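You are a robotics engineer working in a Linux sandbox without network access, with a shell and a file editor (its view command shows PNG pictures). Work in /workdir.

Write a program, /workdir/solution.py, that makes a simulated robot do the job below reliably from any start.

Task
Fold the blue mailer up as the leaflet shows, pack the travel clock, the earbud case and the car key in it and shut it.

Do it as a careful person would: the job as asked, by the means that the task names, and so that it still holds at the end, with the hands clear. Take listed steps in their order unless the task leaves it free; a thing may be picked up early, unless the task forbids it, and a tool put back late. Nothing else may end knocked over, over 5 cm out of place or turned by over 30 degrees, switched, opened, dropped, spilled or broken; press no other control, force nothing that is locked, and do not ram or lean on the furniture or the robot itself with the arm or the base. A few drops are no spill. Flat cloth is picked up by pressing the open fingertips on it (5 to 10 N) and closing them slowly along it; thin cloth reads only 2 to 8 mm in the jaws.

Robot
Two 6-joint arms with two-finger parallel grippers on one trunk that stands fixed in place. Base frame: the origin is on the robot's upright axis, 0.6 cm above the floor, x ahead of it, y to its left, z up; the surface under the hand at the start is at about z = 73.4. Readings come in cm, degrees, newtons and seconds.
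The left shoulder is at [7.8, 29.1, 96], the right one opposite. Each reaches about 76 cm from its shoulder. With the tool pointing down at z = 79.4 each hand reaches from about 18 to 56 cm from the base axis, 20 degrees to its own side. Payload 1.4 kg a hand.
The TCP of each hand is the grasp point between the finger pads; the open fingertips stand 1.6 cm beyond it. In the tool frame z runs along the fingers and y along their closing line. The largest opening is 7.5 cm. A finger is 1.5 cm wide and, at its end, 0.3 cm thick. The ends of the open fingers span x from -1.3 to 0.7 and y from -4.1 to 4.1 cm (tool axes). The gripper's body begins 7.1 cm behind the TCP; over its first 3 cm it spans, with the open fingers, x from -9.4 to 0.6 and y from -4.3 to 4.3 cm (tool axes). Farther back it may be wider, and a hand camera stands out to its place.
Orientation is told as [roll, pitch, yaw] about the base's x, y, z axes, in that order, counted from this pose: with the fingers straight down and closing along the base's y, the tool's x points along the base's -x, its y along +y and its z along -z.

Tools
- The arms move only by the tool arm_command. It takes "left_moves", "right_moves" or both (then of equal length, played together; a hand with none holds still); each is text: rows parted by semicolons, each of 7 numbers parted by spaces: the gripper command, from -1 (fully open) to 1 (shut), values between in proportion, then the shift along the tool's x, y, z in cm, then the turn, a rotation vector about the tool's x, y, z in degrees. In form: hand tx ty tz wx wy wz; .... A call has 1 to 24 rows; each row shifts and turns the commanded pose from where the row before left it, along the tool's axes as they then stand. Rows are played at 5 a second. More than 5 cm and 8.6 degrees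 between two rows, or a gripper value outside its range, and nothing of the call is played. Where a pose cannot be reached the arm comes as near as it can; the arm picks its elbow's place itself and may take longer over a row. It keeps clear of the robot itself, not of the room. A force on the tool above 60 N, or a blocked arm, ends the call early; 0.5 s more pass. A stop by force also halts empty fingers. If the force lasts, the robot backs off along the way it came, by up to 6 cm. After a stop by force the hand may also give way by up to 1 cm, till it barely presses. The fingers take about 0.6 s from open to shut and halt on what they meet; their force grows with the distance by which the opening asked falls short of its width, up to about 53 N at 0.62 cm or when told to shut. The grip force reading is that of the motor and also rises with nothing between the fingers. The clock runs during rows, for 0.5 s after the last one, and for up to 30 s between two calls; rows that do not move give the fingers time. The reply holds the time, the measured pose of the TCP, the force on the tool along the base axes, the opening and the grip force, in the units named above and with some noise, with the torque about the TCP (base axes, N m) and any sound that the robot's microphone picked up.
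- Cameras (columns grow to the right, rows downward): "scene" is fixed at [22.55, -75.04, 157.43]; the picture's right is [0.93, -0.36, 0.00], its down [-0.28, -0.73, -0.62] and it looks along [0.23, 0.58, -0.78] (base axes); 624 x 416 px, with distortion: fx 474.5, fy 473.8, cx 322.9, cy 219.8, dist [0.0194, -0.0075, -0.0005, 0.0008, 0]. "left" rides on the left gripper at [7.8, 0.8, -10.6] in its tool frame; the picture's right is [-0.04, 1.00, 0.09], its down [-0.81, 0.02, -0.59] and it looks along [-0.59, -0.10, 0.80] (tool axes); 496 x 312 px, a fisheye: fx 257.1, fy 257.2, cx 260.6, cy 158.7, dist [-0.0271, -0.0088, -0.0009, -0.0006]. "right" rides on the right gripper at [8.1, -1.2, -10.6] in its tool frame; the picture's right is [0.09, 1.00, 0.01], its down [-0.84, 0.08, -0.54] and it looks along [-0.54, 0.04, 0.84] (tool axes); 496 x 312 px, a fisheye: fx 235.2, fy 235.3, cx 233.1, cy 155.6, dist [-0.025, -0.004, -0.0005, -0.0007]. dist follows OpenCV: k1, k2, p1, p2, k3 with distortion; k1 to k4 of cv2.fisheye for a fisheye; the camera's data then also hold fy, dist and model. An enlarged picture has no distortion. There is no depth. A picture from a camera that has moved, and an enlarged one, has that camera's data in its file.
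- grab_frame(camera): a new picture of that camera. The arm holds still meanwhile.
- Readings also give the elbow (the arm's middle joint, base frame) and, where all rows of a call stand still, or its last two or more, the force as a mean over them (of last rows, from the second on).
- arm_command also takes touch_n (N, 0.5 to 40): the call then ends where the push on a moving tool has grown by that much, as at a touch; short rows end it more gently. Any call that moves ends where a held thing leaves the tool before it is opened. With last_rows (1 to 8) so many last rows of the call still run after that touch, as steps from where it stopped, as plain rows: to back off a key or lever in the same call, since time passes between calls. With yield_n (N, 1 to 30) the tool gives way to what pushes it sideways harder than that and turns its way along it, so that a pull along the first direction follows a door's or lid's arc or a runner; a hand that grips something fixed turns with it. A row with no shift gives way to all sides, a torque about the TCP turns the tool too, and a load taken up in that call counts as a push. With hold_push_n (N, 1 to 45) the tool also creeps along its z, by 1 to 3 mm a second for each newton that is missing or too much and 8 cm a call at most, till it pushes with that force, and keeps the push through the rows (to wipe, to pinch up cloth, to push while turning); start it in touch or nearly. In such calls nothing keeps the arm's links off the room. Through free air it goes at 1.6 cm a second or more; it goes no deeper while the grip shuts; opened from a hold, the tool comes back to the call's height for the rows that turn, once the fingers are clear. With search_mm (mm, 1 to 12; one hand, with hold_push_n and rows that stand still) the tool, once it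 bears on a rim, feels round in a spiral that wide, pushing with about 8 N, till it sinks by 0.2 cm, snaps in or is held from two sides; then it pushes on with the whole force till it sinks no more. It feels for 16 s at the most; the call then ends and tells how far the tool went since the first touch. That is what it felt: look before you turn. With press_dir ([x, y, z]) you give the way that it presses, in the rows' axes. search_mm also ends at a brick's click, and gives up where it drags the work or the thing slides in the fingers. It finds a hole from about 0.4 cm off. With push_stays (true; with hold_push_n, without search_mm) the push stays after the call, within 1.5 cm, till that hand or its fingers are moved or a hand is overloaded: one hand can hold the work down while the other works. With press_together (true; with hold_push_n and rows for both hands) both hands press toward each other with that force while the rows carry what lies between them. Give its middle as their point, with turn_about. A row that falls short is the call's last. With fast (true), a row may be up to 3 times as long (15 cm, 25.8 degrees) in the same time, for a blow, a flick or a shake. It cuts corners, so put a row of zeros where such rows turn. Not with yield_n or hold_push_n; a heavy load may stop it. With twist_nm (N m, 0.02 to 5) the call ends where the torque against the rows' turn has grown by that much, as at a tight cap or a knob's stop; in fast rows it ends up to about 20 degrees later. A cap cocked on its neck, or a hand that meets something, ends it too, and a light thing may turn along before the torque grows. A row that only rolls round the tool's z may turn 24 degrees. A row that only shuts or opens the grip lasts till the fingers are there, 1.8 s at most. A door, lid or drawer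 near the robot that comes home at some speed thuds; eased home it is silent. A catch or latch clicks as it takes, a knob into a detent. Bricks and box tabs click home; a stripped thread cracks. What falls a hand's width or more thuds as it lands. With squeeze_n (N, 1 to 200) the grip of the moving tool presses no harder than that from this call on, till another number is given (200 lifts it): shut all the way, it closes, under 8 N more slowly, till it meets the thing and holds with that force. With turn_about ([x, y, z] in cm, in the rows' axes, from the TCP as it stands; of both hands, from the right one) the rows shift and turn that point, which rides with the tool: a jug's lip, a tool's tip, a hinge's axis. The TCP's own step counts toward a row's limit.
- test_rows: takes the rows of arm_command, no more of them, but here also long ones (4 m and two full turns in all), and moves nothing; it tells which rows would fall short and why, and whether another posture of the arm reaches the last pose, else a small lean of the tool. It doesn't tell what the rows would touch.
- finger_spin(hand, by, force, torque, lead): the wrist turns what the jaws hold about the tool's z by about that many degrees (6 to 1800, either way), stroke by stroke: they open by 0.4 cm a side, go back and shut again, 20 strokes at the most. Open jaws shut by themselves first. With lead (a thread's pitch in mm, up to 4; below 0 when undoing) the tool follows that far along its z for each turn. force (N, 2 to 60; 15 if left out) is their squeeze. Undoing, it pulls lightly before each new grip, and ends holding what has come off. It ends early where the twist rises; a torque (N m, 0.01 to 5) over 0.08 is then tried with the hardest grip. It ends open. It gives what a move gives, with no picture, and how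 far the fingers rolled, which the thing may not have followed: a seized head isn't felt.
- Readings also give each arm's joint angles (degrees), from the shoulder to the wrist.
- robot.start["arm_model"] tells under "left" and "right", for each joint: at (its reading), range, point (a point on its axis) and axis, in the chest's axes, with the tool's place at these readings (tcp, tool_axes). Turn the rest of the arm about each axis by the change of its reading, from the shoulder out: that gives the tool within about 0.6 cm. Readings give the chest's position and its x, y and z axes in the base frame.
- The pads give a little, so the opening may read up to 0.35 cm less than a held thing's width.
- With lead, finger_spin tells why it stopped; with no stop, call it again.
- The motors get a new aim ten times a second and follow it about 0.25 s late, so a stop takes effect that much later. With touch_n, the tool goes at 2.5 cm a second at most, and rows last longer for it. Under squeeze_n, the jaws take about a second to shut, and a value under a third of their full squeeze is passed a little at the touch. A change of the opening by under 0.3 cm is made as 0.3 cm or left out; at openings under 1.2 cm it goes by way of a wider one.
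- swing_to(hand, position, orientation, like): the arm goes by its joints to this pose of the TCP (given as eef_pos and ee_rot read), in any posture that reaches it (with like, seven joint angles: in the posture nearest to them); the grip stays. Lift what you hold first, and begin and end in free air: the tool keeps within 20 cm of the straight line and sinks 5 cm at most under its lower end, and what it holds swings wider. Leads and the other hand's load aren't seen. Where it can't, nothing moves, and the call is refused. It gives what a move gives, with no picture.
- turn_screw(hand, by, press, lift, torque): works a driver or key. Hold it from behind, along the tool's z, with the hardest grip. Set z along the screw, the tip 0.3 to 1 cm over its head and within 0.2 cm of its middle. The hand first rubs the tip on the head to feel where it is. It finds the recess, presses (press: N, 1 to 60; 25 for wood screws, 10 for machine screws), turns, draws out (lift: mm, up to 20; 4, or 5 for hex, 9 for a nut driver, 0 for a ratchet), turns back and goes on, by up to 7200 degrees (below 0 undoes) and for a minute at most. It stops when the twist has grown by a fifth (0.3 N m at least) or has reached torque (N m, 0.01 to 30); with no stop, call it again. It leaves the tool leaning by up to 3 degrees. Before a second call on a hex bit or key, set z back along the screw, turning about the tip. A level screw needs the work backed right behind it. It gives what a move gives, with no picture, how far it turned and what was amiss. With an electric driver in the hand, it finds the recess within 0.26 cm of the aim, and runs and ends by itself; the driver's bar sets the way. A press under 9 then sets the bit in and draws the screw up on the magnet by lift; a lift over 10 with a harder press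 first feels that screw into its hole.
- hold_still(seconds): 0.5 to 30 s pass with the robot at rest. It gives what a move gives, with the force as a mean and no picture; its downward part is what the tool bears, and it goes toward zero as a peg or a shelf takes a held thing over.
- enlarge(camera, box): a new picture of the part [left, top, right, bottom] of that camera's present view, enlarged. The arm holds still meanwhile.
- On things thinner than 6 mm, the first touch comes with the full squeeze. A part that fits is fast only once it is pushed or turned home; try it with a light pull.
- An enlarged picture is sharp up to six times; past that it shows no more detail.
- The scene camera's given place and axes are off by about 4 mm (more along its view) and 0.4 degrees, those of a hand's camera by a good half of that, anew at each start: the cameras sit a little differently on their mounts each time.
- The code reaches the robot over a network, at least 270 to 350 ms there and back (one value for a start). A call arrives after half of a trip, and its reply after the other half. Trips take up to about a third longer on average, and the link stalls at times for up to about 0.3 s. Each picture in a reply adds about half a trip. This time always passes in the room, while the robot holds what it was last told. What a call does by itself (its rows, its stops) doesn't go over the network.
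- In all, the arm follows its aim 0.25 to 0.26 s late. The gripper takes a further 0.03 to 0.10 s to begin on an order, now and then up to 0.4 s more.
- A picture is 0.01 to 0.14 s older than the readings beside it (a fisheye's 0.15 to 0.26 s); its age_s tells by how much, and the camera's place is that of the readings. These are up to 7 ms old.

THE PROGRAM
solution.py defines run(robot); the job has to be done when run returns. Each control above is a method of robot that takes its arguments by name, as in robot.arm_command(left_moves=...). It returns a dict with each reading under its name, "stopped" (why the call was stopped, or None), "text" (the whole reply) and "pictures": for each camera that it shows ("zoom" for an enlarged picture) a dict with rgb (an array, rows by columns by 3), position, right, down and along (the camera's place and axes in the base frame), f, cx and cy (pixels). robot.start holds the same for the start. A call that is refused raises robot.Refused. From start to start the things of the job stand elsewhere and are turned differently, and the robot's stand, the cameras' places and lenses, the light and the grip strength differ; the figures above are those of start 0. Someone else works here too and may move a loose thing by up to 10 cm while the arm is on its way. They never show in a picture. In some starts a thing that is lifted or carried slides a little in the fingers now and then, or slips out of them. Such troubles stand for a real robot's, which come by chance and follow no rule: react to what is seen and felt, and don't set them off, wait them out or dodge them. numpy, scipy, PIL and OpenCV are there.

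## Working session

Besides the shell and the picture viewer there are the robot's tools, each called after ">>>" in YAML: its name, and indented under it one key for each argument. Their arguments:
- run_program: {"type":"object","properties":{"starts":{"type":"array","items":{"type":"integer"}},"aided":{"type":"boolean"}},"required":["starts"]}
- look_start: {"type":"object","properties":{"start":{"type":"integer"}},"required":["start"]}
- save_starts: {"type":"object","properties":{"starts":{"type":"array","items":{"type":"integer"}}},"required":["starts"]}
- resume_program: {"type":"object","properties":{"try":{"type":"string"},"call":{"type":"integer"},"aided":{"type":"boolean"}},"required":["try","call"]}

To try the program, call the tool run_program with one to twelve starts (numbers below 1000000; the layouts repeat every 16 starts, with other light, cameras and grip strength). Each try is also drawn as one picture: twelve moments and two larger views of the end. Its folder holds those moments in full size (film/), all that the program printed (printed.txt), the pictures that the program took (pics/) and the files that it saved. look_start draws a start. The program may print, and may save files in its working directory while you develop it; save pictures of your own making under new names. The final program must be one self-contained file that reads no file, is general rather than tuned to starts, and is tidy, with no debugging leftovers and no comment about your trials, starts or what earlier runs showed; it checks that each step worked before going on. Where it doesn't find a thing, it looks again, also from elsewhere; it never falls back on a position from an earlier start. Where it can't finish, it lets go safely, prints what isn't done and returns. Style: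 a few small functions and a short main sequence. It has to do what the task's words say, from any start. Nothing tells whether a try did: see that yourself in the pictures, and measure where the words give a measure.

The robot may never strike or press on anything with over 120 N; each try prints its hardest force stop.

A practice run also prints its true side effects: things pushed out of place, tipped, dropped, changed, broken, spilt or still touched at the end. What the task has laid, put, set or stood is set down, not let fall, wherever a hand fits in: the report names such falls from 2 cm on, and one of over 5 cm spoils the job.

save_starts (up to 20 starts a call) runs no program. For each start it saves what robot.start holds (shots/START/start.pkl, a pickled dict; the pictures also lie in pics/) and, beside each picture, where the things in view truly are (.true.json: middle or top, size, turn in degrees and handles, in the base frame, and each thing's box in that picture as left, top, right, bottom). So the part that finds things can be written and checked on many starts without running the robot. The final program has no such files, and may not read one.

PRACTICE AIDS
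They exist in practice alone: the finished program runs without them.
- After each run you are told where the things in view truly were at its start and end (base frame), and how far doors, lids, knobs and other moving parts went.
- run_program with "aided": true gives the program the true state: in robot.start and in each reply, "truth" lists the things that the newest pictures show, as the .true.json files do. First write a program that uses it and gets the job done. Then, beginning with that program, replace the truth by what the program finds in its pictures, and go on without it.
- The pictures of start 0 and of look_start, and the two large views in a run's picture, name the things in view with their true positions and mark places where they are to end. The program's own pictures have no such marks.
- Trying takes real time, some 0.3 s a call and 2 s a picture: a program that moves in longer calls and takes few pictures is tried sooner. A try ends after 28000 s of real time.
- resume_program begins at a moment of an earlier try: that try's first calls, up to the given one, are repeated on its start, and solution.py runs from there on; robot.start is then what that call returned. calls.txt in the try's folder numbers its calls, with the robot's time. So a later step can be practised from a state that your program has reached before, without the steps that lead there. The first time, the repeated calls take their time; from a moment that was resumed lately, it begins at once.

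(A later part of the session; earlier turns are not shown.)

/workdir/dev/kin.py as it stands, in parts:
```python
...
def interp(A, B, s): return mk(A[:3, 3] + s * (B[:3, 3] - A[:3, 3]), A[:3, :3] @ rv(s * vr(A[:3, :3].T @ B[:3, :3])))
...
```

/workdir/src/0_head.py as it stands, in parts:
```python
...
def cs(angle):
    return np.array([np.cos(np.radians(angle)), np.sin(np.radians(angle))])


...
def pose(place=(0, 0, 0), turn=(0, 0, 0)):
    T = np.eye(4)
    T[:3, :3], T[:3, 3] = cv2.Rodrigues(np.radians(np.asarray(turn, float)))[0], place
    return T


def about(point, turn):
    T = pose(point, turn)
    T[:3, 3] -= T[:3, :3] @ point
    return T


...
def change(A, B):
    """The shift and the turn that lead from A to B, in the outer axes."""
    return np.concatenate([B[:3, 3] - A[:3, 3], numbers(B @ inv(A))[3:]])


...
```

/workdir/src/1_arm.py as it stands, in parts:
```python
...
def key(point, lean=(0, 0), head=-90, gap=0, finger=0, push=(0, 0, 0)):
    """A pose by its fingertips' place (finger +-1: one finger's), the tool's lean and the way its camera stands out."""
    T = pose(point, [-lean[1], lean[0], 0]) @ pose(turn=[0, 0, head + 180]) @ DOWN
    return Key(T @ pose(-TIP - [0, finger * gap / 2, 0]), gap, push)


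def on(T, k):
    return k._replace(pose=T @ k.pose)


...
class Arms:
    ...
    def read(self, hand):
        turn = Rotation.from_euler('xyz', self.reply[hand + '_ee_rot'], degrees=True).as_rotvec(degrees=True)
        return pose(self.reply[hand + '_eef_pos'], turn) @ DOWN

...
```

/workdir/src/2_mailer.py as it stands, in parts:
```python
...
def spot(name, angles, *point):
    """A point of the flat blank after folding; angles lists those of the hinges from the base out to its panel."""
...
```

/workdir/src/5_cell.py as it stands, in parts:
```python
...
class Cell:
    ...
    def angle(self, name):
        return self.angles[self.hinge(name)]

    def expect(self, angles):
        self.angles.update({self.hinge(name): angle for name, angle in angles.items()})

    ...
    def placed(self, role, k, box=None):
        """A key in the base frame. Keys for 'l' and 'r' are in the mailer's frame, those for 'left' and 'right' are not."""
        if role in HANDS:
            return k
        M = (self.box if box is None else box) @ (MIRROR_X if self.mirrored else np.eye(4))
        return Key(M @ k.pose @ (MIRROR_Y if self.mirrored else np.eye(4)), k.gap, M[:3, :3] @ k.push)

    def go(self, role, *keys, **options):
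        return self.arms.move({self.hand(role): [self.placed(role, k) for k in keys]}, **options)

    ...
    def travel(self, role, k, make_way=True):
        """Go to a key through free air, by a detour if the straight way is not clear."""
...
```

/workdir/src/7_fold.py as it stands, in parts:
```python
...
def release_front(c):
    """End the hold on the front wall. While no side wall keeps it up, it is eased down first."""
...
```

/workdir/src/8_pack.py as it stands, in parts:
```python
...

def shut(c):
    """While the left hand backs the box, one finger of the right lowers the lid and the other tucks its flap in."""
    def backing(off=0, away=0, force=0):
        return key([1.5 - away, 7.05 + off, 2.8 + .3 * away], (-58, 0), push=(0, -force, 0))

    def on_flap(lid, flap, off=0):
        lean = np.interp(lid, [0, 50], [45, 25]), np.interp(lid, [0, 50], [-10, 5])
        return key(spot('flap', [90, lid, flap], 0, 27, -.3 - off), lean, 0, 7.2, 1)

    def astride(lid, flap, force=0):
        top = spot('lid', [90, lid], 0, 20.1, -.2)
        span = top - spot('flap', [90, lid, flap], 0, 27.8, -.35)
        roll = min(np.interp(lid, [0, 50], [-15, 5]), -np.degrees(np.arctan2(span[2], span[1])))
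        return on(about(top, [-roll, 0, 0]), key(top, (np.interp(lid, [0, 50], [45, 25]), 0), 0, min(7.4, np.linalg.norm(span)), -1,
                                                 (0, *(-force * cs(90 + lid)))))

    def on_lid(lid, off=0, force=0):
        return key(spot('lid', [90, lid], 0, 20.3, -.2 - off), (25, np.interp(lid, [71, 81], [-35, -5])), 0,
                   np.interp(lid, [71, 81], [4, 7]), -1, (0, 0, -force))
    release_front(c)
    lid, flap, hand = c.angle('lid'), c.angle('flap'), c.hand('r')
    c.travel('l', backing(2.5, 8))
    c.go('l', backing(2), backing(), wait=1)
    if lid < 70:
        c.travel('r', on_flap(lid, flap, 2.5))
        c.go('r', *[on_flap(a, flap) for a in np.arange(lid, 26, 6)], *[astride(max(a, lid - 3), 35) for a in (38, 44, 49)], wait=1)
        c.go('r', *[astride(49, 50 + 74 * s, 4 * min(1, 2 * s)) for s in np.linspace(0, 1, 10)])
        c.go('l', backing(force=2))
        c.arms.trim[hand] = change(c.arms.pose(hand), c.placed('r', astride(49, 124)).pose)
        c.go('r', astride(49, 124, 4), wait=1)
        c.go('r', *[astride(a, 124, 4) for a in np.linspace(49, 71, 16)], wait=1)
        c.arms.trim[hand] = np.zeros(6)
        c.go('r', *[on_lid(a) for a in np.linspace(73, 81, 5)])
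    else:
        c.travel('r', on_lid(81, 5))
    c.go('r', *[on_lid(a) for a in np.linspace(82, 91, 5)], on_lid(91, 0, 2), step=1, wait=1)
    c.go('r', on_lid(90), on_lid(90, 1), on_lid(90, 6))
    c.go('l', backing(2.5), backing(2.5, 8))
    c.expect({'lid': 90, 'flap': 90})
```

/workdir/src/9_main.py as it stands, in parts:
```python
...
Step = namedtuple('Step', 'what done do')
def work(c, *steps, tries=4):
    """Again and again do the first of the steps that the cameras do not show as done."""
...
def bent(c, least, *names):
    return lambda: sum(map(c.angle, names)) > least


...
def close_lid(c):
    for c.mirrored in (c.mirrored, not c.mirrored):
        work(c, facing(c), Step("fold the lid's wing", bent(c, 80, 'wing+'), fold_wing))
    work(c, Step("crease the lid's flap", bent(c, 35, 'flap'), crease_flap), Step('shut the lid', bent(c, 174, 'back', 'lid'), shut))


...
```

```bash
cd /workdir/dev; cat ed.py; python3 - <<'E'
from ed import *
import re
p='/workdir/src/8_pack.py'; s=open(p).read()
i=s.index("def shut(c):")
s=s[:i]+'''def shut(c):
    """While the left hand backs the box, one finger of the right tucks the flap in and the other lowers the lid."""
    def backing(off=0, away=0, force=0):
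        return key([.3 - away, 7 + off, 2.8 + .3 * away], (-58, 5), push=(0, -force, 0))

    def astride(lid, flap, force=0, off=0):
        point = spot('flap', [90, lid, flap], 0, 28.1, -.35 - off)
        span = spot('lid', [90, lid], 0, 20.1, -.2) - point
        roll = min(np.interp(lid, [0, 50], [-10, 5]), -np.degrees(np.arctan2(span[2], span[1])))
        k = key(point, (np.interp(lid, [0, 50], [45, 25]), 0), 0, min(7.4, np.linalg.norm(span)), 1, (0, *(-force * cs(90 + lid))))
        return on(about(point, [-roll, 0, 0]), k)

    def on_lid(lid, off=0, force=0):
        return key(spot('lid', [90, lid], 0, 20.3, -.2 - off), (25, np.interp(lid, [71, 81], [-35, -5])), 0,
                   np.interp(lid, [71, 81], [5, 7]), -1, (0, 0, -force))
    release_front(c)
    lid, flap, hand = c.angle('lid'), c.angle('flap'), c.hand('r')
    c.travel('l', backing(2.5, 8))
    c.go('l', backing(2), backing(), wait=1)
    if lid < 70:
        c.travel('r', astride(lid, flap, off=2.5))
        c.go('r', *[astride(lid + (42 - lid) * s, flap + 10 * s) for s in np.linspace(0, 1, 8)], wait=1)
        c.go('r', *[astride(42, 60 + 60 * s, min(4, 8 * s)) for s in np.linspace(0, 1, 10)])
        c.go('l', backing(force=2))
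        c.arms.trim[hand] = change(c.arms.pose(hand), c.placed('r', astride(42, 120)).pose)
        c.go('r', astride(42, 120, 4), wait=1)
        c.go('r', *[astride(a, np.interp(a, [60, 71], [120, 108]), 4) for a in np.linspace(42, 71, 16)], wait=1)
        c.arms.trim[hand] = np.zeros(6)
        c.go('r', *[on_lid(a) for a in np.linspace(73, 81, 5)])
    else:
        c.travel('r', on_lid(81, 5))
    c.go('r', *[on_lid(a) for a in np.linspace(82, 91, 5)], on_lid(91, 0, 6), step=1, wait=1)
    c.go('r', on_lid(90), on_lid(90, 1), on_lid(90, 6))
    c.go('l', backing(2.5), backing(2.5, 8))
    c.expect({'lid': 90, 'flap': 90})


'''
open(p,'w').write(s)
p='/workdir/src/9_main.py'; s=open(p).read()
s=s.replace('''    work(c, Step("crease the lid's flap", bent(c, 35, 'flap'), crease_flap), Step('shut the lid', bent(c, 174, 'back', 'lid'), shut))''',
'''    work(c, Step("crease the lid's flap", lambda: c.angle('flap') > (35 if c.angle('lid') < 40 else 75), crease_flap),
         Step('shut the lid', bent(c, 174, 'back', 'lid'), shut))''')
open(p,'w').write(s)
E
cat ../src/7_fold.py
```

```text
def ed(f,*pairs):
    import glob
    f=glob.glob('/workdir/src/%s*'%f)[0] if '/' not in f else f
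    s=open(f).read()
    for a,b in zip(pairs[::2],pairs[1::2]):
        assert a in s,(f,a[:70]); s=s.replace(a,b)
    open(f,'w').write(s)
def redef(f,code):
    """replace top-level defs (or methods, if indented) of the same name; new ones go before the next known one"""
    import glob,re
    f=glob.glob('/workdir/src/%s*'%f)[0] if '/' not in f else f
    s=open(f).read(); code=code.strip('\n'); ind=re.match(' *',code).group(); gap='\n\n' if ind else '\n\n\n'; pend=''
    for part in re.split(r'\n+(?=%s(?:def|class) )'%ind,code):
        name=re.match(r' *((?:def|class) \w+)',part).group(1)
        m=re.search(r'^%s%s[(:].*\n(?:(?:%s .*)?\n)*'%(ind,name,ind),s,re.M)
        if not m: pend+=part+gap; continue
        tail=m.group()[len(m.group().rstrip('\n')):]; s=s[:m.start()]+pend+part+tail+s[m.end():]; pend=''
    open(f,'w').write(s+pend)
def undef(f,*names):
    import glob,re
    f=glob.glob('/workdir/src/%s*'%f)[0]; s=open(f).read()
    for n in names:
        s,k=re.subn(r'^(?:def|class) %s[(:].*\n(?:(?: .*)?\n)*'%n,'',s,flags=re.M); assert k==1,n
    open(f,'w').write(s)
# ---------------------------------------------------------------- laying the blank ready

LAID, SIDEWAYS, HALF_TURNED, FACING = (39, -1, 1), (38.5, -1, 7), (43, -1, -45), (39.5, 0, -90)  # stations of the mailer: x, y, yaw
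# Inner corners of the outline in which a fingertip can push: u, v and the range of the ways that it can push.
NOOKS = [(15.5, 6.3, 180, 270), (15.5, -6.3, 90, 180), (11.2, 12.6, 140, 260), (8.8, 23.6, 180, 255), (0, -11.7, 45, 90)]


def pushes():
    """Pushes on the flat blank, in complex numbers: the nook, and the blank's turn and shift along the push."""
    middle, gyration, rows = 6.3j, 15.5, []
    for (u, v, first, last), share, side, length in product(NOOKS, np.linspace(0, 1, 7), (1, -1), (2, 4, 7, 11, 16)):
        nook, way = complex(side * u, v), cs(first + share * (last - first)) @ [side, 1j]
        centre = middle + 1j * way * gyration ** 2 / ((np.conj(nook - middle) * way).imag + 1e-6)
        turns = np.exp(1j * np.linspace(0, length, 6) / abs(nook - centre) * np.sign((np.conj(nook - centre) * way).imag))
        rows.append((nook, turns, centre * (1 - turns)))
    return map(np.array, zip(*rows))


def flat(T):
    return complex(*T[:2, 0]), complex(*T[:2, 3])


def at_station(c, station, far=2.5, angle=7):
    return (distance(c.box, c.station(*station)) < [far, angle]).all()


def best_pushes(c):
    """(nook, the fingertip's track, the blank's pose after it) for the pushes that, with one more, get nearest to the station."""
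    nooks, turns, shifts = pushes()
    (turn, shift), (goal_turn, goal_shift), rim = flat(c.box), flat(c.station(*LAID)), OUTLINE[::12, :2] @ [1, 1j]
    limit = max(62.5 + c.ahead, (turn * rim + shift).real.max())

    def outcome(turn, shift):
        tips, turn, shift = shift + turn * (turns * nooks[:, None] + shifts), turn * turns, shift + turn * shifts
        trouble = np.maximum(0, (turn[..., None] * rim + shift[..., None]).real.max((1, 2)) - limit) * 2
        trouble += 99 * ((np.hypot(tips.real - 6, np.abs(tips.imag) - 30) > 60) | (tips.real < 24) | (on_table(c, tips) < 3)).any(1)
        trouble += 9 * np.maximum(0, 6 - on_table(c, shift + 6.3j * turn)[:, -1])
        off = np.abs(shift - goal_shift + 6.3j * (turn - goal_turn))[:, -1], 16 * np.angle(turn[:, -1] / goal_turn)
        return turn[:, -1], shift[:, -1], tips, trouble, np.hypot(*off)
    next_turns, next_shifts, tips, trouble, miss = outcome(turn, shift)
    after = [np.add(*outcome(t, s)[3:]).min() if bad < 99 else 0 for t, s, bad in zip(next_turns, next_shifts, trouble)]
    for i in np.argsort(trouble + .5 * miss + np.minimum(miss, np.add(after, 1)) + c.random.normal(0, .3, len(miss)))[:60]:
        yield nooks[i], tips[i], pose([next_shifts[i].real, next_shifts[i].imag, c.level], [0, 0, np.angle(next_turns[i], deg=True)])


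def shove(c):
    """Push the flat blank toward its station with a fingertip that slides on the table."""
    for nook, tips, box in best_pushes(c):
        entry, *track = [np.array([p.real, p.imag]) for p in (tips[0] + 2.2 * flat(c.box)[0] * clearest_way(nook), *tips)]
        ways = unit(np.gradient(track, axis=0))
        path = [(entry, 5, (0, 0, 0)), (entry, 1, (0, 0, 0)), (entry, -.15, (0, 0, -3))] + [(p, -.15, (*3 * w, -3)) for p, w in zip(track, ways)]
        options = []
        for hand, lean, head in product(HANDS, (0, -12, 15), range(0, 360, 30)):
            keys = [key([*p, c.level + z], lean * unit([6, 30 * SIDE[hand]] - entry), head, push=push) for p, z, push in path]
            if (ease := c.ease(hand, *keys[::2])) > 0 and (dig := digging(hand, keys[3].pose, ways[0])) < .8:
                options.append((min(3, ease) - abs(lean) / 25 - 6 * max(.3, dig) + c.random.normal(0, .3), hand, keys))
        if options:
            _, hand, keys = max(options, key=lambda option: option[0])
            c.stand_by(HANDS[hand == 'left'], 'far')
            c.travel(hand, keys[0])
            c.go(hand, *keys[1:3], step=1.5, wait=2)
            c.go(hand, *keys[3:], step=1.2, wait=1)
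            c.box = box
            return c.let_go(hand)
    raise Stuck('no hand gets at the blank')


def clearest_way(nook):
    ways = np.exp(1j * np.radians(np.arange(0, 360, 10)))
    points = np.c_[(nook + 2.2 * ways).real, (nook + 2.2 * ways).imag]
    return ways[np.min([outside(p.corners, points) for p in PANELS.values()], 0).argmax()]


# ---------------------------------------------------------------- ways to handle the card

def pin(c, role, point, lean, force, what='card'):
    """Hold the card down with a fingertip."""
    if c.held[c.hand(role)]:
        c.let_go(role)
    c.travel(role, key([*point, 7], lean, 180))
    c.go(role, *[key([*point, z], lean, 180) for z in (2, 1, .5)],
         *[key([*point, .15], lean, 180, push=(0, 0, -f)) for f in np.linspace(0, force, 4)], wait=1)
    c.held[c.hand(role)] = what


def unpin(c, role, point, lean):
    """The jaws part as the tool unloads, so that the card does not cling between the fingertips."""
    c.go(role, *[key([*point, z], lean, 180, gap) for z, gap in ((0, 0), (.2, 0), (.8, 1.3), (.8, 1.3), (.8, 1.3), (2, 1.3), (8, 1.3))])
    c.held[c.hand(role)] = None


def prise(c, role, hinge, out, length, head, push, lift=5):
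    """Bend a flat panel up: a fingertip presses on its cut edge and takes it along by friction."""
    way = cs(out)

    def at(far, z, along=0, up=0):
        return key([*(hinge + far * way), z], 7 * way, head, 4, np.sign(cs(head - 90) @ way), [*along * way, up])
    c.travel(role, at(length + .5, 6))
    c.go(role, at(length + .5, 1), wait=1)
    c.go(role, *[at(length + .5, -.15, 0, -7)] * 2, *[at(length, -.15, *-f) for f in np.linspace((6, 7), (push, 5), 5)], step=.5, wait=1)
    c.go(role, *[at(*(length * cs(a) - [0, .15]), *(lift * min(1, a / 20) * cs(a + 90) - push * cs(a)))
                 for a in 65 * np.linspace(0, 1, 20) ** 2], wait=1)
    c.go(role, at(*(length + 2.5) * cs(45)), at(length + 2, 9))


def grip(hinge, out, head, slant, angle, far=3, gap=0, rise=None):
    """The jaws round a panel that stands up by this angle, that far from its hinge; rise is the tool's own angle."""
    way, tilt = cs(out), 90 - (angle if rise is None else rise)
    T = pose(np.add(hinge, far * np.r_[cs(angle)[0] * way, cs(angle)[1]]), [-tilt * way[1], tilt * way[0], 0])
    return on(T, key([0, 0, 0], slant * cs(head), head, gap))


def pinch(c, role, name, handle, angle, least_rise=33):
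    rise = max(least_rise, angle)
    c.travel(role, grip(*handle, angle + 6, 9.5, 3.5, rise + 6))
    c.go(role, *[grip(*handle, angle + up, far, gap, rise) for up, far, gap in ((0, 7.5, 3.5), (1, 5, 2.7), (3, 3, 1.7), (3, 3, 0))],
         step=1.3, wait=3, squeeze_n=200)
    c.check_grip(role, name)


def carry(c, role, k, station):
    """Slide the mailer to a station, or as far toward it as the hand can go."""
    by = change(c.box, c.station(*station))
    boxes = [changed(c.box, s * by) for s in np.linspace(0, 1, 9)]
    while len(boxes) > 1 and c.ease(role, k, box=boxes[-1]) < -.5:
        boxes.pop()
    c.go(c.hand(role), *[c.placed(role, shifted(k, 0, 0, .25), box) for box in boxes], step=2, turn=5, wait=1)
    c.box = boxes[-1]
    c.check_grip(role, c.held[c.hand(role)])


# ---------------------------------------------------------------- the front and the back wall

FRONT_HANDLE, FRONT_HOLD = ((-2, -5.9, 0), -90, 180, 12), ((-4.8, -5.9, 0), -90, 180, 35)
BASE_PIN = (-2, -3.5), (-8, -46)


def flap_handle(back):
    return (-1, *([5.9, 0] + 17.77 * cs(back))), 90, 180, 6


def prise_front(c):
    pin(c, 'l', (-3, -.3), (-5, 30), 32)
    prise(c, 'r', np.array([-3, -5.9]), -90, 6.29, 180, 15)
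    unpin(c, 'l', (-3, -.3), (-5, 30))
    c.expect({'front': 28})


def prise_flap(c):
    pin(c, 'r', (-1.5, 18.5), (-6, -33), 32)
    prise(c, 'l', np.array([-1.5, 23.67]), 90, 5.76, 180, 13)
    unpin(c, 'r', (-1.5, 18.5), (-6, -33))
    c.expect({'flap': 28})


def raise_back(c):
    """Pull the back wall up by the lid's flap. The base stays pinned, as the lid's weight would now tip it over."""
    start = max(0, c.angle('back') + .65 * c.angle('lid'))
    pinch(c, 'l', 'flap', flap_handle(start), sum(map(c.angle, ('back', 'lid', 'flap'))))
    if c.held[c.hand('r')] != 'base':
        carry(c, 'l', grip(*flap_handle(start), 33 + .47 * start), SIDEWAYS)
        c.expect({'flap': 32})
        c.look()
        pin(c, 'r', *BASE_PIN, 16, 'base')
    c.go('l', *[grip(*flap_handle(b), 33 + .47 * b)._replace(push=[0, *(1.3 * cs(b + 90) + np.interp(b, [30, 90], [5, 2]) * cs(b))])
                for b in np.linspace(start, 130, 23)], step=2, wait=1)
    c.go('l', *[shifted(grip(*flap_handle(b), 50 + .3 * b), 0, 0, .5) for b in np.linspace(120, 62, 8)],
         *[grip(*flap_handle(62), 70, far, gap) for far, gap in ((3, 1.5), (3, 3), (3, 4), (9, 4))])
    c.held[c.hand('l')] = None
    c.expect({'back': 55, 'lid': -2, 'flap': 3})


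def crease_back(c):
    """Bend the back wall nearly flat onto the base, so that it springs back to upright."""
    def at(angle, force=0, off=0):
        return key(spot('back', [angle], -2, 11.5, -.3) + [0, off, .4 * off], (-5, np.interp(angle, [55, 135], [62, 12])), 180,
                   push=(0, -.2 * force, -force))
    start = min(75, c.angle('back'))
    c.travel('l', at(start - 15, off=3))
    if c.held[c.hand('r')] != 'base':
        pin(c, 'r', *BASE_PIN, 16, 'base')
    c.go('l', *[at(a) for a in np.linspace(start - 15, 132, 12)])
    c.go('l', *[at(*step) for step in ((143, 6), (150, 16), (157, 22), (164, 27))], step=.3, wait=2)
    c.go('l', *[at(a) for a in np.linspace(145, 65, 12)], at(65, off=8))
    unpin(c, 'r', *BASE_PIN)
    c.expect({'back': 88, 'lid': -12, 'back ear+': -40, 'back ear-': -40})


def raise_front(c):
    """Crease the front wall, and begin to turn the mailer by it toward the robot."""
    pinch(c, 'r', 'front wall', FRONT_HANDLE, c.angle('front'))
    c.go('r', *[shifted(grip(*FRONT_HANDLE, a), 0, 0, .3) for a in (*np.linspace(max(33, c.angle('front')), 105, 12), 105, 90, 75, 60)])
    carry(c, 'r', grip(*FRONT_HANDLE, 57), HALF_TURNED)
    c.let_go('r')
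    c.expect({'front': 54})


def face_robot(c):
    """Bring the mailer before the robot by its front wall, with the hand and grip that get it farthest."""
    release_front(c)
    angle, by = c.angle('front'), change(c.box, c.station(*FACING))

    def merit(option):
        role, handle = option
        eases = [c.ease(role, grip(*handle, angle + 6, 9.5), grip(*handle, angle))]
        eases += [c.ease(role, grip(*handle, max(angle, 80)), box=changed(c.box, s * by)) for s in np.linspace(0, 1, 7)]
        return np.minimum.accumulate(np.clip(eases, -.5, 1)).sum()
    role, handle = max(((role, ((-s * u, -5.9, 0), -90, 90 + 90 * s, slant)) for role, s, (u, slant) in
                        product('lr', (1, -1), ((2, 12), (4, 22), (4.8, 34), (0, 0)))), key=merit)
    pinch(c, role, 'front wall', handle, angle)
    c.go(role, *[grip(*handle, a) for a in np.linspace(angle, max(angle, 80), 5)])
    carry(c, role, grip(*handle, max(angle, 80)), FACING)
    c.go(role, *[grip(*handle, a) for a in np.linspace(max(angle, 80), max(angle, 62), 4)])
    c.let_go(role)


# ---------------------------------------------------------------- the ears and the side walls

# The tool's lean (u, v) and heading at an ear's angle.
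EAR_POSTURES = {'back': [(-37, 60, 4, -70), (0, 60, 2, -75), (45, 50, -10, -90), (90, 38, -35, -105), (130, 25, -45, -95)],
                'front': [(0, 15, -28, -160), (45, 30, -20, -130), (90, 30, -15, -135), (120, 30, 0, -165), (150, 35, 3, -170)]}


def release_front(c):
    """End the hold on the front wall. While no side wall keeps it up, it is eased down first."""
    for hand in HANDS:
        if c.held[hand] == 'mailer':
            if max(c.angle('outer+'), c.angle('outer-')) < 80:
                c.go(hand, *[on(about(apply(c.box, [0, -5.9, 0]), a * c.box[:3, 0]), c.grasp) for a in np.linspace(0, 32, 5)])
                c.expect({'front': 52})
            c.let_go(hand)
            c.look()


def hold_front(c, force=4):
    """The left hand holds the front wall upright, and by it the mailer."""
    hand = c.hand('l')
    if c.held[hand] != 'mailer' or c.arms.gap(hand) < .1:
        release_front(c)
        pinch(c, 'l', 'front wall', FRONT_HOLD, c.angle('front'), 60)
        c.go('l', *[grip(*FRONT_HOLD, a)._replace(push=(0, 0, -4)) for a in np.linspace(max(60, c.angle('front')), 90, 5)], wait=1)
        c.expect({'front': 89})
        if not at_station(c, FACING, 1.3, 3):
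            carry(c, 'l', grip(*FRONT_HOLD, 90), FACING)
        c.held[hand], c.grasp = 'mailer', c.placed('l', grip(*FRONT_HOLD, 90))
        c.go(hand, c.grasp._replace(push=(0, 0, -min(force, 10))), wait=1)
        c.look()
    c.go(hand, c.grasp._replace(push=(0, 0, -force)))


def fold_ear(c, wall):
    """Sweep an ear round with the fingertips, so far that it springs back to a right angle."""
    name, postures, way = wall + ' ear+', np.array(EAR_POSTURES[wall]), 1 if wall == 'back' else -1

    def at(angle, off=0, away=0):
        *lean, head = [np.interp(angle, postures[:, 0], column) for column in postures.T[1:]]
        v, u = off * cs(max(angle, 0))
        return key(spot(name, [np.clip(c.angle(wall), 80, 88), angle], 13.9, 8.9 * way, -.5) + [u + away, v * way, .6 * away], lean, head)
    hold_front(c)
    start = np.clip(c.angle(name), -50, 70)
    c.travel('r', at(start, 2.8, 6))
    c.go('r', at(start, 2.8), wait=1)
    c.go('r', *[at(a) for a in np.linspace(start, 169 + 3 * way, 17)], wait=2)
    c.go('r', *[at(a) for a in np.linspace(150, 80, 5)], at(80, 0, 8))
    c.expect({name: 89})


def side_handle(outer):
    return np.insert([9.83, 0] + 6.99 * cs(outer), 1, -1.5), 0, -90, 15


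def prise_side(c):
    hold_front(c, 20)
    prise(c, 'r', np.array([16.82, -1.5]), 0, 6.14, -90, 12, 3)
    hold_front(c)
    c.expect({'outer+': 4, 'inner+': 14})


def raise_side(c):
    hold_front(c)
    outer, rise = c.angle('outer+'), sum(map(c.angle, ('outer+', 'top+', 'inner+')))
    pinch(c, 'r', 'side flap', side_handle(outer), rise)
    c.go('r', *[grip(*side_handle(o), e) for o, e in np.linspace((outer, max(33, rise)), (85, 85), 9)], wait=1)
    c.go('r', *[grip(*side_handle(o), 80) for o in (65, 45)], *[grip(*side_handle(45), 80, far, 4) for far in (3, 3, 9)])
    c.held[c.hand('r')] = None
    c.expect({'outer+': 34, 'inner+': 27})


def nudge_back(c):
    """Set the back wall upright by a push on the lid's wing."""
    def at(angle, away=0):
        return key(spot('back', [angle], 12.3, 19.3, -.4) + [away, 0, 0], (45, -8), -90)
    hold_front(c)
    start = c.angle('back') + c.angle('lid') / 2 - 13
    c.travel('r', at(start, 5))
    c.go('r', *[at(a) for a in (start, *np.linspace(start, 92, 6), 92, 80)], at(80, 5))
    c.expect({'back': 89})


def roll_side(c):
    """Push the side flap up and over the ears, and gather it between the jaws."""
    def on_inner(outer, top, inner, far, lean, gap=None, off=0):
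        point = spot('inner+', [outer, top, inner], 16.82 + far, -1.5, -.25 - off)
        return key(point, (lean, -28), -90, 10.05 - point[0] if gap is None else gap, 1)

    def on_outer(outer, lean, gap, off=0):
        return key(spot('outer+', [outer], 14.3, -1.5, -.25 - off), (lean, -28), -90, gap, -1)
    outer, inner = c.angle('outer+'), c.angle('top+') + c.angle('inner+')
    if inner < 65:
        c.travel('r', shifted(on_inner(outer, 0, inner, 3, 55, 0, 2), 3, 0, 3))
        c.go('r', on_inner(outer, 0, inner, 3, 55, 0, 2),
             *[on_inner(outer + (90 - outer) * s, 0, inner, 3 - .8 * s, 55 - 35 * s, 4.5 * s * s) for s in np.linspace(0, 1, 7)])
        c.go('r', *[on_inner(90, 78 * s, inner + (57 - inner) * min(1, 2 * s), 2.2 + 2.2 * s, 20 - 26 * s, 4.5) for s in np.linspace(0, 1, 10)])
    else:
        c.travel('r', shifted(on_outer(outer, 58, 7.5, 1), 6, 0, 4))
        c.go('r', on_outer(outer, 58, 7.5, 1), *[on_outer(a, 58, 7) for a in np.linspace(outer, 90, 7)], on_outer(90, 30, 5))
    c.go('r', *[on_inner(90, 78 - 10 * s, 57 + 55 * s, 4.4 - .7 * s, 6 * s * s - 6) for s in np.linspace(0, 1, 9)], wait=1)


def lock_side(c):
    """Roll the side wall over and press its tabs home with the palm, while the jaws just keep them over their slots."""
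    def astride(z, gap):
        return key([9.5, -1.5, z], (0, -28), -90, gap)

    def palm(z, gap, force=0):
        return key([9.5, 3, z], (0, -47), -90, gap, push=(0, 0, -force))

    def clicked():
        return c.arms.heard.count('click') > 1
    if c.angle('outer-') < 80:
        nudge_back(c)
        c.look()
    hold_front(c, 5)
    c.arms.heard = ''
    roll_side(c)
    c.expect({'outer+': 47, 'top+': 40, 'inner+': 70})
    c.go('r', *[astride(3, 1.7)] * 3, palm(3.1, 1.7), step=1)
    for slack in (.16, .09, .23):
        if not clicked():
            c.go('r', palm(2.8, 1.7), palm(2.8, 0), wait=3, squeeze_n=200)
            c.check_grip('r', 'side wall', .4, 1.15)
            gap = c.arms.gap(c.hand('r')) + slack
            c.go('r', *[palm(2.8, 1.6)] * 3, palm(2.8, gap), wait=4)
            for z, force in ((1.6, 1), (1.3, 5), (1.2, 10), (1.1, 15)):
                if not clicked():
                    c.go('r', palm(z, gap, force), step=.3, wait=1)
            c.go('r', palm(2.8, gap))
    c.go('r', *[palm(3, 3)] * 3, palm(5, 3), astride(9, 3))
    c.held[c.hand('r')] = None
    c.count['tabs', c.mirrored] += 1 + clicked()
    c.expect({'outer+': 90, 'top+': 80, 'inner+': 100, 'front ear+': 90, 'back ear+': 90})
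```

```bash
cd /workdir; for s in 0 5 12; do echo == $s; grep -n -B1 -A1 "To lock\|!!" runs/084_start$s/log.txt | cut -c1-170; grep "lock side" runs/084_start$s/log.txt | cut -c1-150; done; echo; grep -B14 -A2 "^#539" runs/084_start0/detail.txt | cut -c1-170
```

```text
== 0
21-lock side wall~   #391 (40.5 0.2 -90) B=88 lid=-10
22:To lock the side wall: the side wall is not in the jaws
23-lock side wall~   #406 (42.0 -0.2 -91) F=87 i-=57 ERR fe+=94(85)
--
27-lock side wall~   #453 (39.9 0.0 -90) B=88 ERR fe+=92(85)
28:   !! #457 stopped in row 14 (left hand): the held thing left the tool; the commanded pose is now the measured  []
29:   !! #466 stopped in row 3 (left hand): the held thing left the tool; the commanded pose is now the measured o []
30:   !! #471  ['heard: click, click']
31-lock side wall~   #480 (41.0 -0.1 -90) i-=94 ERR [-0.  -0.3 -0.1]
--
35-raise side wall   #528 (40.1 0.4 -89) i+=24 o+=37
36:   !! #539 stopped in row 9 (right hand): the force on the tool passed its limit at 60 N (the readings are from []
37:To lock the side wall: stopped in row 9 (right hand): the force on the tool passed its limit at 60 N (the readings are from after the stop); the commanded pose is now 
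38-lock side wall   #547 (42.0 0.6 -88) F=86 fe+=90 i+=106 t+=74
--
41-lock side wall   #583 (40.0 0.0 -91) F=89
42:   !! #591  ['heard: click, click']
43-lock side wall   #600 (39.9 0.3 -91) i+=98 t+=82 ERR [-0.1  0.3 -0.2]
lock side wall~   #391 (40.5 0.2 -90) B=88 lid=-10
lock side wall~   #406 (42.0 -0.2 -91) F=87 i-=57 ERR fe+=94(85)
lock side wall~   #443 (39.9 0.0 -90) F=89
lock side wall~   #453 (39.9 0.0 -90) B=88 ERR fe+=92(85)
lock side wall~   #480 (41.0 -0.1 -90) i-=94 ERR [-0.  -0.3 -0.1]
lock side wall   #547 (42.0 0.6 -88) F=86 fe+=90 i+=106 t+=74
lock side wall   #583 (40.0 0.0 -91) F=89
lock side wall   #600 (39.9 0.3 -91) i+=98 t+=82 ERR [-0.1  0.3 -0.2]
== 5
24-lock side wall~   #434 (40.0 0.4 -89) B=88 lid=-8
25:To lock the side wall: the side wall is not in the jaws
26-lock side wall~   #449 (40.3 0.3 -90) B=85 i-=57
27-lock side wall~   #459 (40.2 0.4 -89) lid=-5 t-=51
28:To lock the side wall: the side wall is not in the jaws
29-lock side wall~   #473 (40.3 0.2 -90) 
30-lock side wall~   #483 (40.3 0.4 -90) 
31:   !! #487 stopped in row 14 (left hand): the held thing left the tool; the commanded pose is now the measured  []
32:   !! #502 stopped in row 7 (left hand): the held thing left the tool; the commanded pose is now the measured o ['heard: click, click']
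33-lock side wall~   #512 (40.1 0.4 -89) B=88 fe-=90 i-=90
--
37-raise side wall   #559 (40.7 0.6 -89) i+=24
38:To lock the side wall: the side wall is not in the jaws
39-lock side wall   #574 (40.7 0.8 -88) i+=57
40:   !! #578 stopped in row 14 (right hand): the held thing left the tool; the commanded pose is now the measured []
41:   !! #582 stopped in row 8 (right hand): the held thing left the tool; the commanded pose is now the measured  []
42:   !! #593  ['heard: click, click']
43-lock side wall   #602 (41.4 1.0 -89) fe+=90 i+=96 ERR [ 0.2  0.3 -0.9]
lock side wall~   #434 (40.0 0.4 -89) B=88 lid=-8
lock side wall~   #449 (40.3 0.3 -90) B=85 i-=57
lock side wall~   #459 (40.2 0.4 -89) lid=-5 t-=51
lock side wall~   #473 (40.3 0.2 -90) 
lock side wall~   #483 (40.3 0.4 -90) 
lock side wall~   #512 (40.1 0.4 -89) B=88 fe-=90 i-=90
lock side wall   #574 (40.7 0.8 -88) i+=57
lock side wall   #602 (41.4 1.0 -89) fe+=90 i+=96 ERR [ 0.2  0.3 -0.9]
== 12
5-   ERR travel clock [-0.6  0.5] -1
6:   !! #180 stopped in row 5 (left hand): the force on the tool changed by as much as was asked; the commanded p []
7-To move the travel clock out of the way: a finger met something beside the travel clock
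--
33-lock side wall~   #503 (39.6 0.6 -88) B=88 lid=-9
34:To lock the side wall: the side wall is not in the jaws
35-lock side wall~   #518 (39.6 0.4 -88) i-=56
36-lock side wall~   #528 (39.6 0.6 -87) lid=-5 ERR fe+=96(87)
37:   !! #532 stopped in row 14 (left hand): the held thing left the tool; the commanded pose is now the measured  []
38:   !! #536 stopped in row 7 (left hand): the held thing left the tool; the commanded pose is now the measured o []
39:   !! #544 stopped in row 5 (left hand): the held thing left the tool; the commanded pose is now the measured o []
40:   !! #548  ['heard: click, click']
41-lock side wall~   #557 (39.3 0.9 -87) i-=91
--
45-raise side wall   #604 (39.5 1.2 -86) i+=14
46:To lock the side wall: the side wall is not in the jaws
47-lock side wall   #619 (39.5 1.4 -86) i+=50 ERR [-0.   0.3  0.1]
48:   !! #623 stopped in row 14 (right hand): the held thing left the tool; the commanded pose is now the measured []
49:   !! #628  ['heard: click, click']
50-lock side wall   #637 (40.3 1.5 -85) fe+=90 i+=96
--
55-pack car key   #687 (40.3 1.4 -85)  case[-3.8  0.   1.2] y90 t0  key[4.2 0.6 1. ] y91 t0
56:   !! #699 stopped in row 11 (left hand): the force on the tool changed by as much as was asked; the commanded  []
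57-pack travel clock   #711 (40.3 1.4 -85)  case[-6.2  0.3  1.2] y85 t0  key[4.8 0.7 1. ] y94 t0 lock[-0.1  0.4  1.1] y179 t0
lock side wall~   #503 (39.6 0.6 -88) B=88 lid=-9
lock side wall~   #518 (39.6 0.4 -88) i-=56
lock side wall~   #528 (39.6 0.6 -87) lid=-5 ERR fe+=96(87)
lock side wall~   #557 (39.3 0.9 -87) i-=91
lock side wall   #619 (39.5 1.4 -86) i+=50 ERR [-0.   0.3  0.1]
lock side wall   #637 (40.3 1.5 -85) fe+=90 i+=96

#519 pinch r tip [19.4 -1.6  1.6] lag [-0.1  0.1  0.3  0.6 -0.3 -0.1] F [-0.8, 0.9, 0.5] gap 0.2 
#520 raise_side r tip [11.4 -1.4 10. ] lag [ 0.1 -0.7  0.  -1.9 -0.6  0.7] F [-3.0, -2.6, -1.1] gap 0.2 
#521 raise_side r tip [16.4 -1.5 13.7] lag [ 0.  -0.1 -0.1 -0.2  0.3 -0.4] F [0.1, 1.0, -1.8] gap 4.0 
LOOK   #528 (40.1 0.4 -89) i+=24 o+=37
STEP lock side wall
#529 hold_front left tip [-4.4 -6.3  2.9] lag [ 0.7 -0.9  0.6 -2.1 -1.4  0.3] F [-0.9, -0.5, 5.1] gap 0.22 
#531 roll_side r tip [11.2 -1.3  8.7] lag [-0.   0.2  0.3  0.6 -0.5  0.2] F [-1.6, -1.0, 1.6] gap 4.48 
#532 roll_side r tip [ 8.  -1.4  4.2] lag [ 0.2  0.1  0.4  0.1 -0.7  0.2] F [-0.7, -1.5, 1.6] gap 4.48 
#533 roll_side r tip [ 9.5 -1.3  3.5] lag [ 0.2 -0.   0.7 -0.3 -0.7 -1.3] F [-5.6, -2.6, 19.4] gap 1.44 
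#534 lock_side r tip [9.2 2.2 2.8] lag [-0.8  0.3 -0.2  0.4  2.2  1.3] F [-2.4, 1.2, 0.6] gap 2.08 
#535 lock_side r tip [9.5 2.5 2.8] lag [-0.5 -0.   0.1 -0.2  1.2  0.4] F [-5.2, -2.3, 7.1] gap 0.86 
#536 lock_side r tip [9.5 2.7 2.8] lag [-0.2 -0.   0.  -0.3  0.6  0.2] F [-2.2, 0.2, 1.9] gap 0.86 
#537 lock_side r tip [9.7 2.6 2.1] lag [-0.1 -0.   0.8 -1.2 -0.6  0.5] F [-19.9, -6.5, 33.2] gap 0.86 
#538 lock_side r tip [9.7 2.7 2. ] lag [ 1.2  0.5  1.9 -0.1 -4.1 -0.1] F [-25.0, -6.5, 42.9] gap 0.88 
#539 lock_side r tip [9.5 3.3 2.7] lag [ 0.  0.  0. -0. -0. -0.] F [-6.7, -3.8, 15.7] gap 0.88 
#540 let_go right tip [ 9.5 -2.7  6.8] lag [-0.3 -0.2 -0.8 -0.5  1.7  0.7] F [1.8, 0.3, -0.7] gap 3.38 
LOOK   #547 (42.0 0.6 -88) F=86 fe+=90 i+=106 t+=74
```

```bash
cd /workdir; grep -B3 -A3 "#290" runs/084_start9/log.txt | cut -c1-200; grep -B6 -A3 "^#290" runs/084_start9/detail.txt | cut -c1-170; echo; grep -B1 -A1 "#351" runs/084_start4/log.txt | cut -c1-250;  grep -B2 -A2 "^#35[12]" runs/084_start4/detail.txt | cut -c1-170; echo; grep -h " unpin " runs/084*/detail.txt | sed 's/.*gap//' | cut -c1-60 | head -40
```

```text
lift front wall   #258 (38.4 -1.0 -4) F=26
lift lids flap   #276 (38.3 -1.0 -4) flap=26
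raise back wall   #286 (38.5 -1.0 7) flap=31
   !! #290 stopped in row 20 (right hand): the force on the tool passed its limit at 60 N (the readings are fro []
To raise the back wall: stopped in row 20 (right hand): the force on the tool passed its limit at 60 N (the readings are from after the stop); the commanded pose is now the measured one
raise back wall   #305 (38.9 -2.8 7) B=54 flap=-9 ERR [ 0.  -0.4  0.6] ERR B=46(54) ERR flap=24(-9) ERR w+=18(0)
crease back wall   #320 (39.7 -6.8 4)  ERR w-=16(0) ERR B=47(56) ERR flap=12(-9) ERR w+=16(0)
LOOK   #276 (38.3 -1.0 -4) flap=26
STEP raise back wall
#278 pinch l tip [-1.2 26.2  1.6] lag [-0.2 -0.1  0.  -0.5  0.2  0.3] F [0.1, 0.3, 0.1] gap 0.22 
#279 carry left tip [-6.  25.5  1.9] lag [-0.1 -0.  -0.   0.1  0.1 -0. ] F [0.7, 1.3, -0.6] gap 0.19 
LOOK   #286 (38.5 -1.0 7) flap=31
#288 pin r tip [-2.1 -3.6 -0.1] lag [ 0.8  2.7  3.1 10.9  0.3  1.2] F [1.5, -1.8, 19.8] gap 0.0 
#290 raise_back l tip [-1.  -4.2 18.3] lag [ 0.  0.  0.  0. -0.  0.] F [2.6, -3.0, 6.1] gap 0.22 
#291 let_go left tip [-0.9 -4.3 18.3] lag [ 0.  -0.   0.   0.  -0.2 -0.1] F [-2.4, 2.5, -0.8] gap 2.7 
LOOK   #305 (38.9 -2.8 7) B=54 flap=-9 ERR [ 0.  -0.4  0.6] ERR B=46(54) ERR flap=24(-9) ERR w+=18(0)
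STEP crease back wall

fold back ear~   #348 (40.2 0.3 -90) F=88
   !! #351  ['the left forearm leant on something, up to 5 N']
fold back ear~   #360 (40.1 0.2 -90) be-=90
LOOK   #348 (40.2 0.3 -90) F=88
#349 hold_front right tip [-5.1 -5.9  3.1] lag [ 0.9  0.9  0.6  2.1 -2.4  0.6] F [-1.4, -0.5, 5.1] gap 0.22 
#351 fold_ear r tip [12.9 12.5  2.7] lag [ 0.4  0.1  0.2  0.1 -0.2  0.1] F [4.2, 0.5, -0.5] gap 0.0 
#352 fold_ear r tip [5.2 5.3 3.3] lag [-0.   0.   0.2 -0.   0.3  0.2] F [-1.0, 0.3, -0.2] gap 0.0 
#353 fold_ear r tip [18.9  2.3  8.4] lag [ 0.   0.2 -0.1 -0.2  0.5  0.6] F [-0.9, -0.8, -0.6] gap 0.0 
LOOK   #360 (40.1 0.2 -90) be-=90

 1.3  | [-0.2  0.1  0.  -0.4] t0 F=24
 1.3  | [-0.2  0.2  0.  -0.4] t0 flap=26
 1.3  | [ 0.2 -0.4  0.  -1.2] t0 B=82 be-=-40 lid=-12
 1.3  | [-0.   0.3  0.   0.4] t0 F=23
 1.3  | [ 0.1 -0.   0.   0.2] t0 flap=28
 1.3  | [-0.5 -0.6  0.   0.8] t0 B=84 be+=-40 lid=-12
 1.31  | [ 0.2 -0.   0.   0.7] t0 F=25
 1.31  | [ 0.2 -0.2  0.   0.5] t0 flap=25
 1.31  | [-0.3 -0.4  0.  -0.2] t0 B=83 be+=-40 lid=-12
 1.3  | [ 0.2  0.1  0.  -0. ] t0 F=25
 1.3  | [ 0.1 -0.1  0.  -0.3] t0 flap=27
 1.3  | [-0.6 -0.4  0.  -0.3] t0 B=83 be+=-40 lid=-12 o+=-2
 1.29  | [-0.1 -0.1  0.  -0.2] t0 F=27
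 1.29  | [-0.1 -0.1  0.  -0.2] t0 flap=26
 1.29  | [-0.2 -0.   0.  -0.2] t0 B=86 be-=-40 lid=-12
 1.3  | [-0.1 -0.1  0.  -0.2] t0 F=25
 1.3  | [-0.1  0.   0.  -0.1] t0 flap=25
 1.3  | [ 0.   0.4  0.  -0.2] t0 B=86 be-=-40 lid=-12
 1.3  | [0.2 0.1 0.  0.4] t0 F=26
 1.3  | [ 0.1 -0.   0.   0. ] t0 flap=27
 1.32  | [-0.2 -0.4  6.5  0.3] t4 B=84 be+=-40 be-=-40 lid=-
 1.29  | [ 0.3 -0.2  0.   0.5] t0 F=26
 1.29  | [ 0.3 -0.5  0.  -0.1] t0 flap=26
 1.29  | [ 0.1 -0.1  0.  -0.4] t0 B=85 be+=-40 lid=-12
 1.31  | [-0.   0.   0.   0.2] t0 F=23
 1.31  | [0.  0.  0.  0.2] t0 flap=26
 1.31  | [0.  0.2 0.  0.1] t0 B=86 be-=-40 lid=-12
 1.3  | [-0.2 -0.   0.1 -0.3] t0 F=24
 1.3  | [-0.2  0.   0.1 -0.3] t0 flap=28
 1.3  | [ 0.2 -0.4  0.  -0.5] t0 B=83 be-=-40 lid=-11
 1.3  | [-0.1 -0.   0.  -0.4] t0 F=28
 1.3  | [-0.2 -0.   0.  -0.4] t0 flap=26
 1.3  | [-0.1  0.1  0.   0.4] t0 B=86 be-=-40 lid=-11
 1.3  | [-0.1  0.3  0.  -0.3] t0 
 1.3  | [-0.1  0.1  0.  -0.4] t0 F=26
 1.3  | [-0.1  0.1  0.  -0.4] t0 flap=26
 1.3  | [ 0.2 -4.   0.  -2.6] t0 B=56
 1.3  | [ 0.2 -0.4  0.   0.3] t0 B=84 be+=-40 be-=-40 lid=-1
```

```bash
cd /workdir; grep -B5 -A2 "6.5  0.3\] t4" runs/084_start2/detail.txt | cut -c1-200; sed -n '286,292p' runs/084_start9/calls.txt; for s in 5 12; do echo == $s; grep "roll_side\|lock_side\|STEP lock" runs/084_start$s/detail.txt | cut -c1-140 | head -20; done; echo == 1;  grep "roll_side\|lock_side\|STEP lock" runs/084_start1/detail.txt | cut -c1-140 | head -9
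```

```text
LOOK   #248 (38.4 1.2 175) B=60 flap=-4 ERR [0.2 0.4 0.5]
STEP crease back wall~
#250 crease_back l tip [-2.1  3.   4.4] lag [-0.1 -0.6  0.  -1.   0.   0.4] F [-1.6, -2.4, 1.6] gap 0.0 
#251 crease_back l tip [-2.5  1.5  1. ] lag [-0.1  0.3  1.6  1.8  1.1  0.3] F [2.1, -8.2, 31.3] gap 0.0 
#252 crease_back l tip [-2.1 16.6  7.8] lag [-0.1 -0.  -0.3 -0.3  0.2 -0.3] F [0.9, -0.4, -1.4] gap 0.0 
#254 unpin r tip [-1.8 -3.6  7.9] lag [ 0.2  0.  -0.1  0.1 -0.3 -0. ] F [-1.3, -0.6, -2.2] gap 1.32  | [-0.2 -0.4  6.5  0.3] t4 B=84 be+=-40 be-=-40 lid=-12 o+=-9 t+=-4
LOOK   #263 (38.6 7.5 163) B=82 be+=-40 be-=-39 lid=-12
STEP raise front wall~
286 492.1 s enlarge
287 496.5 s arm_command
288 499.2 s arm_command
289 504.9 s arm_command
290 509.6 s arm_command
291 512.3 s arm_command
292 517.5 s arm_command
== 5
STEP lock side wall~
#437 roll_side r tip [11.7 -1.3  8.7] lag [ 0.  -0.   0.2 -0.2 -0.4 -0.1] F [-0.9, 0.1, 0.2] gap 4.51 
#438 roll_side r tip [ 8.  -1.3  4. ] lag [ 0.3 -0.1  0.3 -0.7 -0.4 -0.1] F [-0.6, 0.2, 2.0] gap 4.51 
#439 roll_side r tip [ 9.4 -1.1  3.5] lag [ 0.4 -0.   0.6 -0.7 -0.9  1.3] F [-3.8, -0.5, 14.1] gap 1.36 
#440 lock_side r tip [9.3 2.6 3. ] lag [-0.3 -0.2 -0.1 -0.8  1.5 -0.4] F [0.0, 0.0, 0.5] gap 1.66 
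#441 lock_side r tip [9.3 2.9 3. ] lag [-0.1 -0.2  0.2 -0.9  0.7  0. ] F [-4.2, 3.9, 4.9] gap 1.31 
STEP lock side wall~
#462 roll_side r tip [ 8.2 -1.8  5.6] lag [ 0.   0.3 -0.1 -0.   0.2  0.2] F [0.8, 0.9, -0.5] gap 4.99 
#463 roll_side r tip [ 9.3 -1.4  2.9] lag [ 0.1 -0.1  0.1 -1.1 -0.4  0.8] F [0.6, -0.6, 2.9] gap 1.29 
#464 lock_side r tip [9.3 2.4 2.9] lag [-0.6 -0.2 -0.2 -0.5  1.8 -0.7] F [-1.7, -1.0, 1.0] gap 1.68 
#465 lock_side r tip [9.4 2.5 2.7] lag [-0.4 -0.1 -0.1 -0.7  1.1 -0.5] F [-6.2, 1.9, 10.1] gap 1.36 
STEP lock side wall~
#486 roll_side r tip [ 8.3 -1.9  5.7] lag [-0.1  0.3 -0.   0.   0.4  0.4] F [-1.0, 1.0, -0.2] gap 5.04 
#488 roll_side r tip [ 9.5 -1.5  3. ] lag [ 0.   0.   0.2 -0.2 -0.3  0.3] F [-2.1, 0.3, 5.6] gap 1.15 
#489 lock_side r tip [9.5 2.9 3.1] lag [-0.1  0.1  0.  -0.1  0.4 -0.2] F [0.8, 0.4, 0.0] gap 1.66 
#490 lock_side r tip [9.5 3.  3. ] lag [-0.   0.   0.2 -0.2 -0.1 -0.4] F [0.7, -0.6, 3.6] gap 0.85 
#491 lock_side r tip [9.6 3.  2.8] lag [ 0.   0.1  0.  -0.1 -0.1 -0.1] F [-0.1, -0.7, 0.4] gap 1.06 
#492 lock_side r tip [9.5 3.1 1.9] lag [ 0.4 -0.1  0.5 -0.5 -1.1  0.3] F [-6.8, 4.4, 10.8] gap 0.94 
#493 lock_side r tip [9.4 2.9 1.7] lag [ 1.4 -0.8  1.7 -1.9 -4.1  0.6] F [-4.7, 2.0, 25.7] gap 0.85 
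#494 lock_side r tip [9.8 2.6 1.1] lag [ 2.7 -1.3  2.5 -3.3 -7.4  1.3] F [-4.0, 0.5, 26.3] gap 0.85 
== 12
STEP lock side wall~
#506 roll_side r tip [11.3 -1.2  8.5] lag [ 0.1 -0.   0.1 -0.3 -0.6 -0.2] F [-2.0, 1.0, 1.5] gap 4.5 
#507 roll_side r tip [ 8.  -1.2  4. ] lag [ 0.3 -0.1  0.2 -0.8 -0.7 -0.1] F [-0.1, 1.3, 2.3] gap 4.5 
#508 roll_side r tip [ 9.2 -1.1  3.4] lag [ 0.4 -0.2  0.5 -0.8 -0.9  1.6] F [-4.3, 1.2, 14.6] gap 1.53 
#509 lock_side r tip [9.1 0.7 2.1] lag [-2.3 -0.3 -0.7 -1.1  6.3 -1.4] F [-17.3, -0.3, 17.8] gap 1.83 
#510 lock_side r tip [9.2 0.9 1.9] lag [-2.2 -0.2 -0.7 -0.9  5.7 -1.5] F [-19.0, 3.3, 23.7] gap 1.56 
STEP lock side wall~
#531 roll_side r tip [ 8.1 -1.7  5.6] lag [ 0.1  0.2 -0.1 -0.  -0.2  0.3] F [-0.4, 0.7, -0.5] gap 5.01 
#533 roll_side r tip [ 9.5 -1.4  2.9] lag [ 0.1  0.   0.1  0.1 -0.2  0.3] F [-0.9, -0.1, 0.8] gap 1.17 
#534 lock_side r tip [9.5 3.  3.2] lag [-0.1  0.   0.1 -0.3  0.4  0.2] F [0.0, -1.1, -0.3] gap 1.68 
#535 lock_side r tip [9.4 3.  3. ] lag [-0.  -0.1  0.2 -0.5  0.1 -0.1] F [-2.1, 1.5, 5.7] gap 0.93 
#537 lock_side r tip [9.4 3.1 2.9] lag [ 0.1 -0.1  0.1 -0.3 -0.3  0. ] F [-2.9, 0.3, 0.4] gap 1.38 
#538 lock_side r tip [9.5 3.4 2.2] lag [ 0.7 -0.1  0.8  0.3 -2.2  0.4] F [-4.0, 0.6, 9.8] gap 1.17 
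#539 lock_side r tip [9.5 3.4 2. ] lag [ 1.7 -0.5  1.6 -0.6 -4.8  0.7] F [-6.3, 3.2, 26.5] gap 1.17 
#540 lock_side r tip [9.7 3.2 1.5] lag [ 2.9 -0.8  2.1 -1.3 -7.9  1.2] F [-5.9, 4.3, 28.3] gap 1.17 
#541 lock_side r tip [9.9 2.9 1.2] lag [  4.   -1.1   2.8  -1.6 -10.7   1.5] F [-8.4, 4.0, 38.7] gap 1.17 
#542 lock_side r tip [9.7 3.  2.6] lag [ 0.   0.2 -0.2  0.8  0.1  0.2] F [0.6, 0.5, 0.2] gap 1.14 
#543 lock_side r tip [9.7 2.9 2.6] lag [-0.1  0.2 -0.2  0.6  0.3  0.2] F [0.0, 0.1, -0.3] gap 0.84 
#545 lock_side r tip [9.7 3.  2.7] lag [-0.   0.1 -0.1  0.2 -0.   0.1] F [-0.5, 0.2, -0.8] gap 0.99 
#546 lock_side r tip [9.8 3.2 2. ] lag [ 0.4  0.2  0.6  0.7 -1.6  0.7] F [-6.4, 2.0, 12.5] gap 0.99 
== 1
STEP lock side wall
#422 roll_side r tip [11.4 -1.4  8.6] lag [-0.1  0.1  0.2  0.1 -0.4  0.3] F [-2.3, -1.2, 0.7] gap 4.51 
#423 roll_side r tip [ 7.8 -1.3  3.9] lag [ 0.3  0.3  0.2  0.6 -0.8  0.1] F [-0.9, -0.9, 2.7] gap 4.52 
#425 roll_side r tip [ 9.5 -1.6  2.8] lag [-0.1 -0.  -0.1  0.  -0.1 -0.1] F [0.5, -0.1, -1.4] gap 1.13 
#426 lock_side r tip [9.3 2.9 3.1] lag [-0.1  0.2  0.   0.3  0.7  0. ] F [1.1, 0.5, 0.2] gap 1.73 
#427 lock_side r tip [ 9.7 -1.5  8.8] lag [ 0.  -0.2 -0.2 -0.1 -0.   0.2] F [-1.7, -0.3, -0.5] gap 3.03 
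STEP lock side wall~
#484 roll_side r tip [12.3 -1.3  8.5] lag [ 0.   0.1  0.1  0.1 -0.3 -0.1] F [-1.9, 1.7, 0.5] gap 4.49 
#485 roll_side r tip [ 7.8 -1.1  4.1] lag [ 0.4 -0.3  0.3 -0.8 -1.1  0.1] F [-0.5, -0.1, 2.9] gap 4.49 
```

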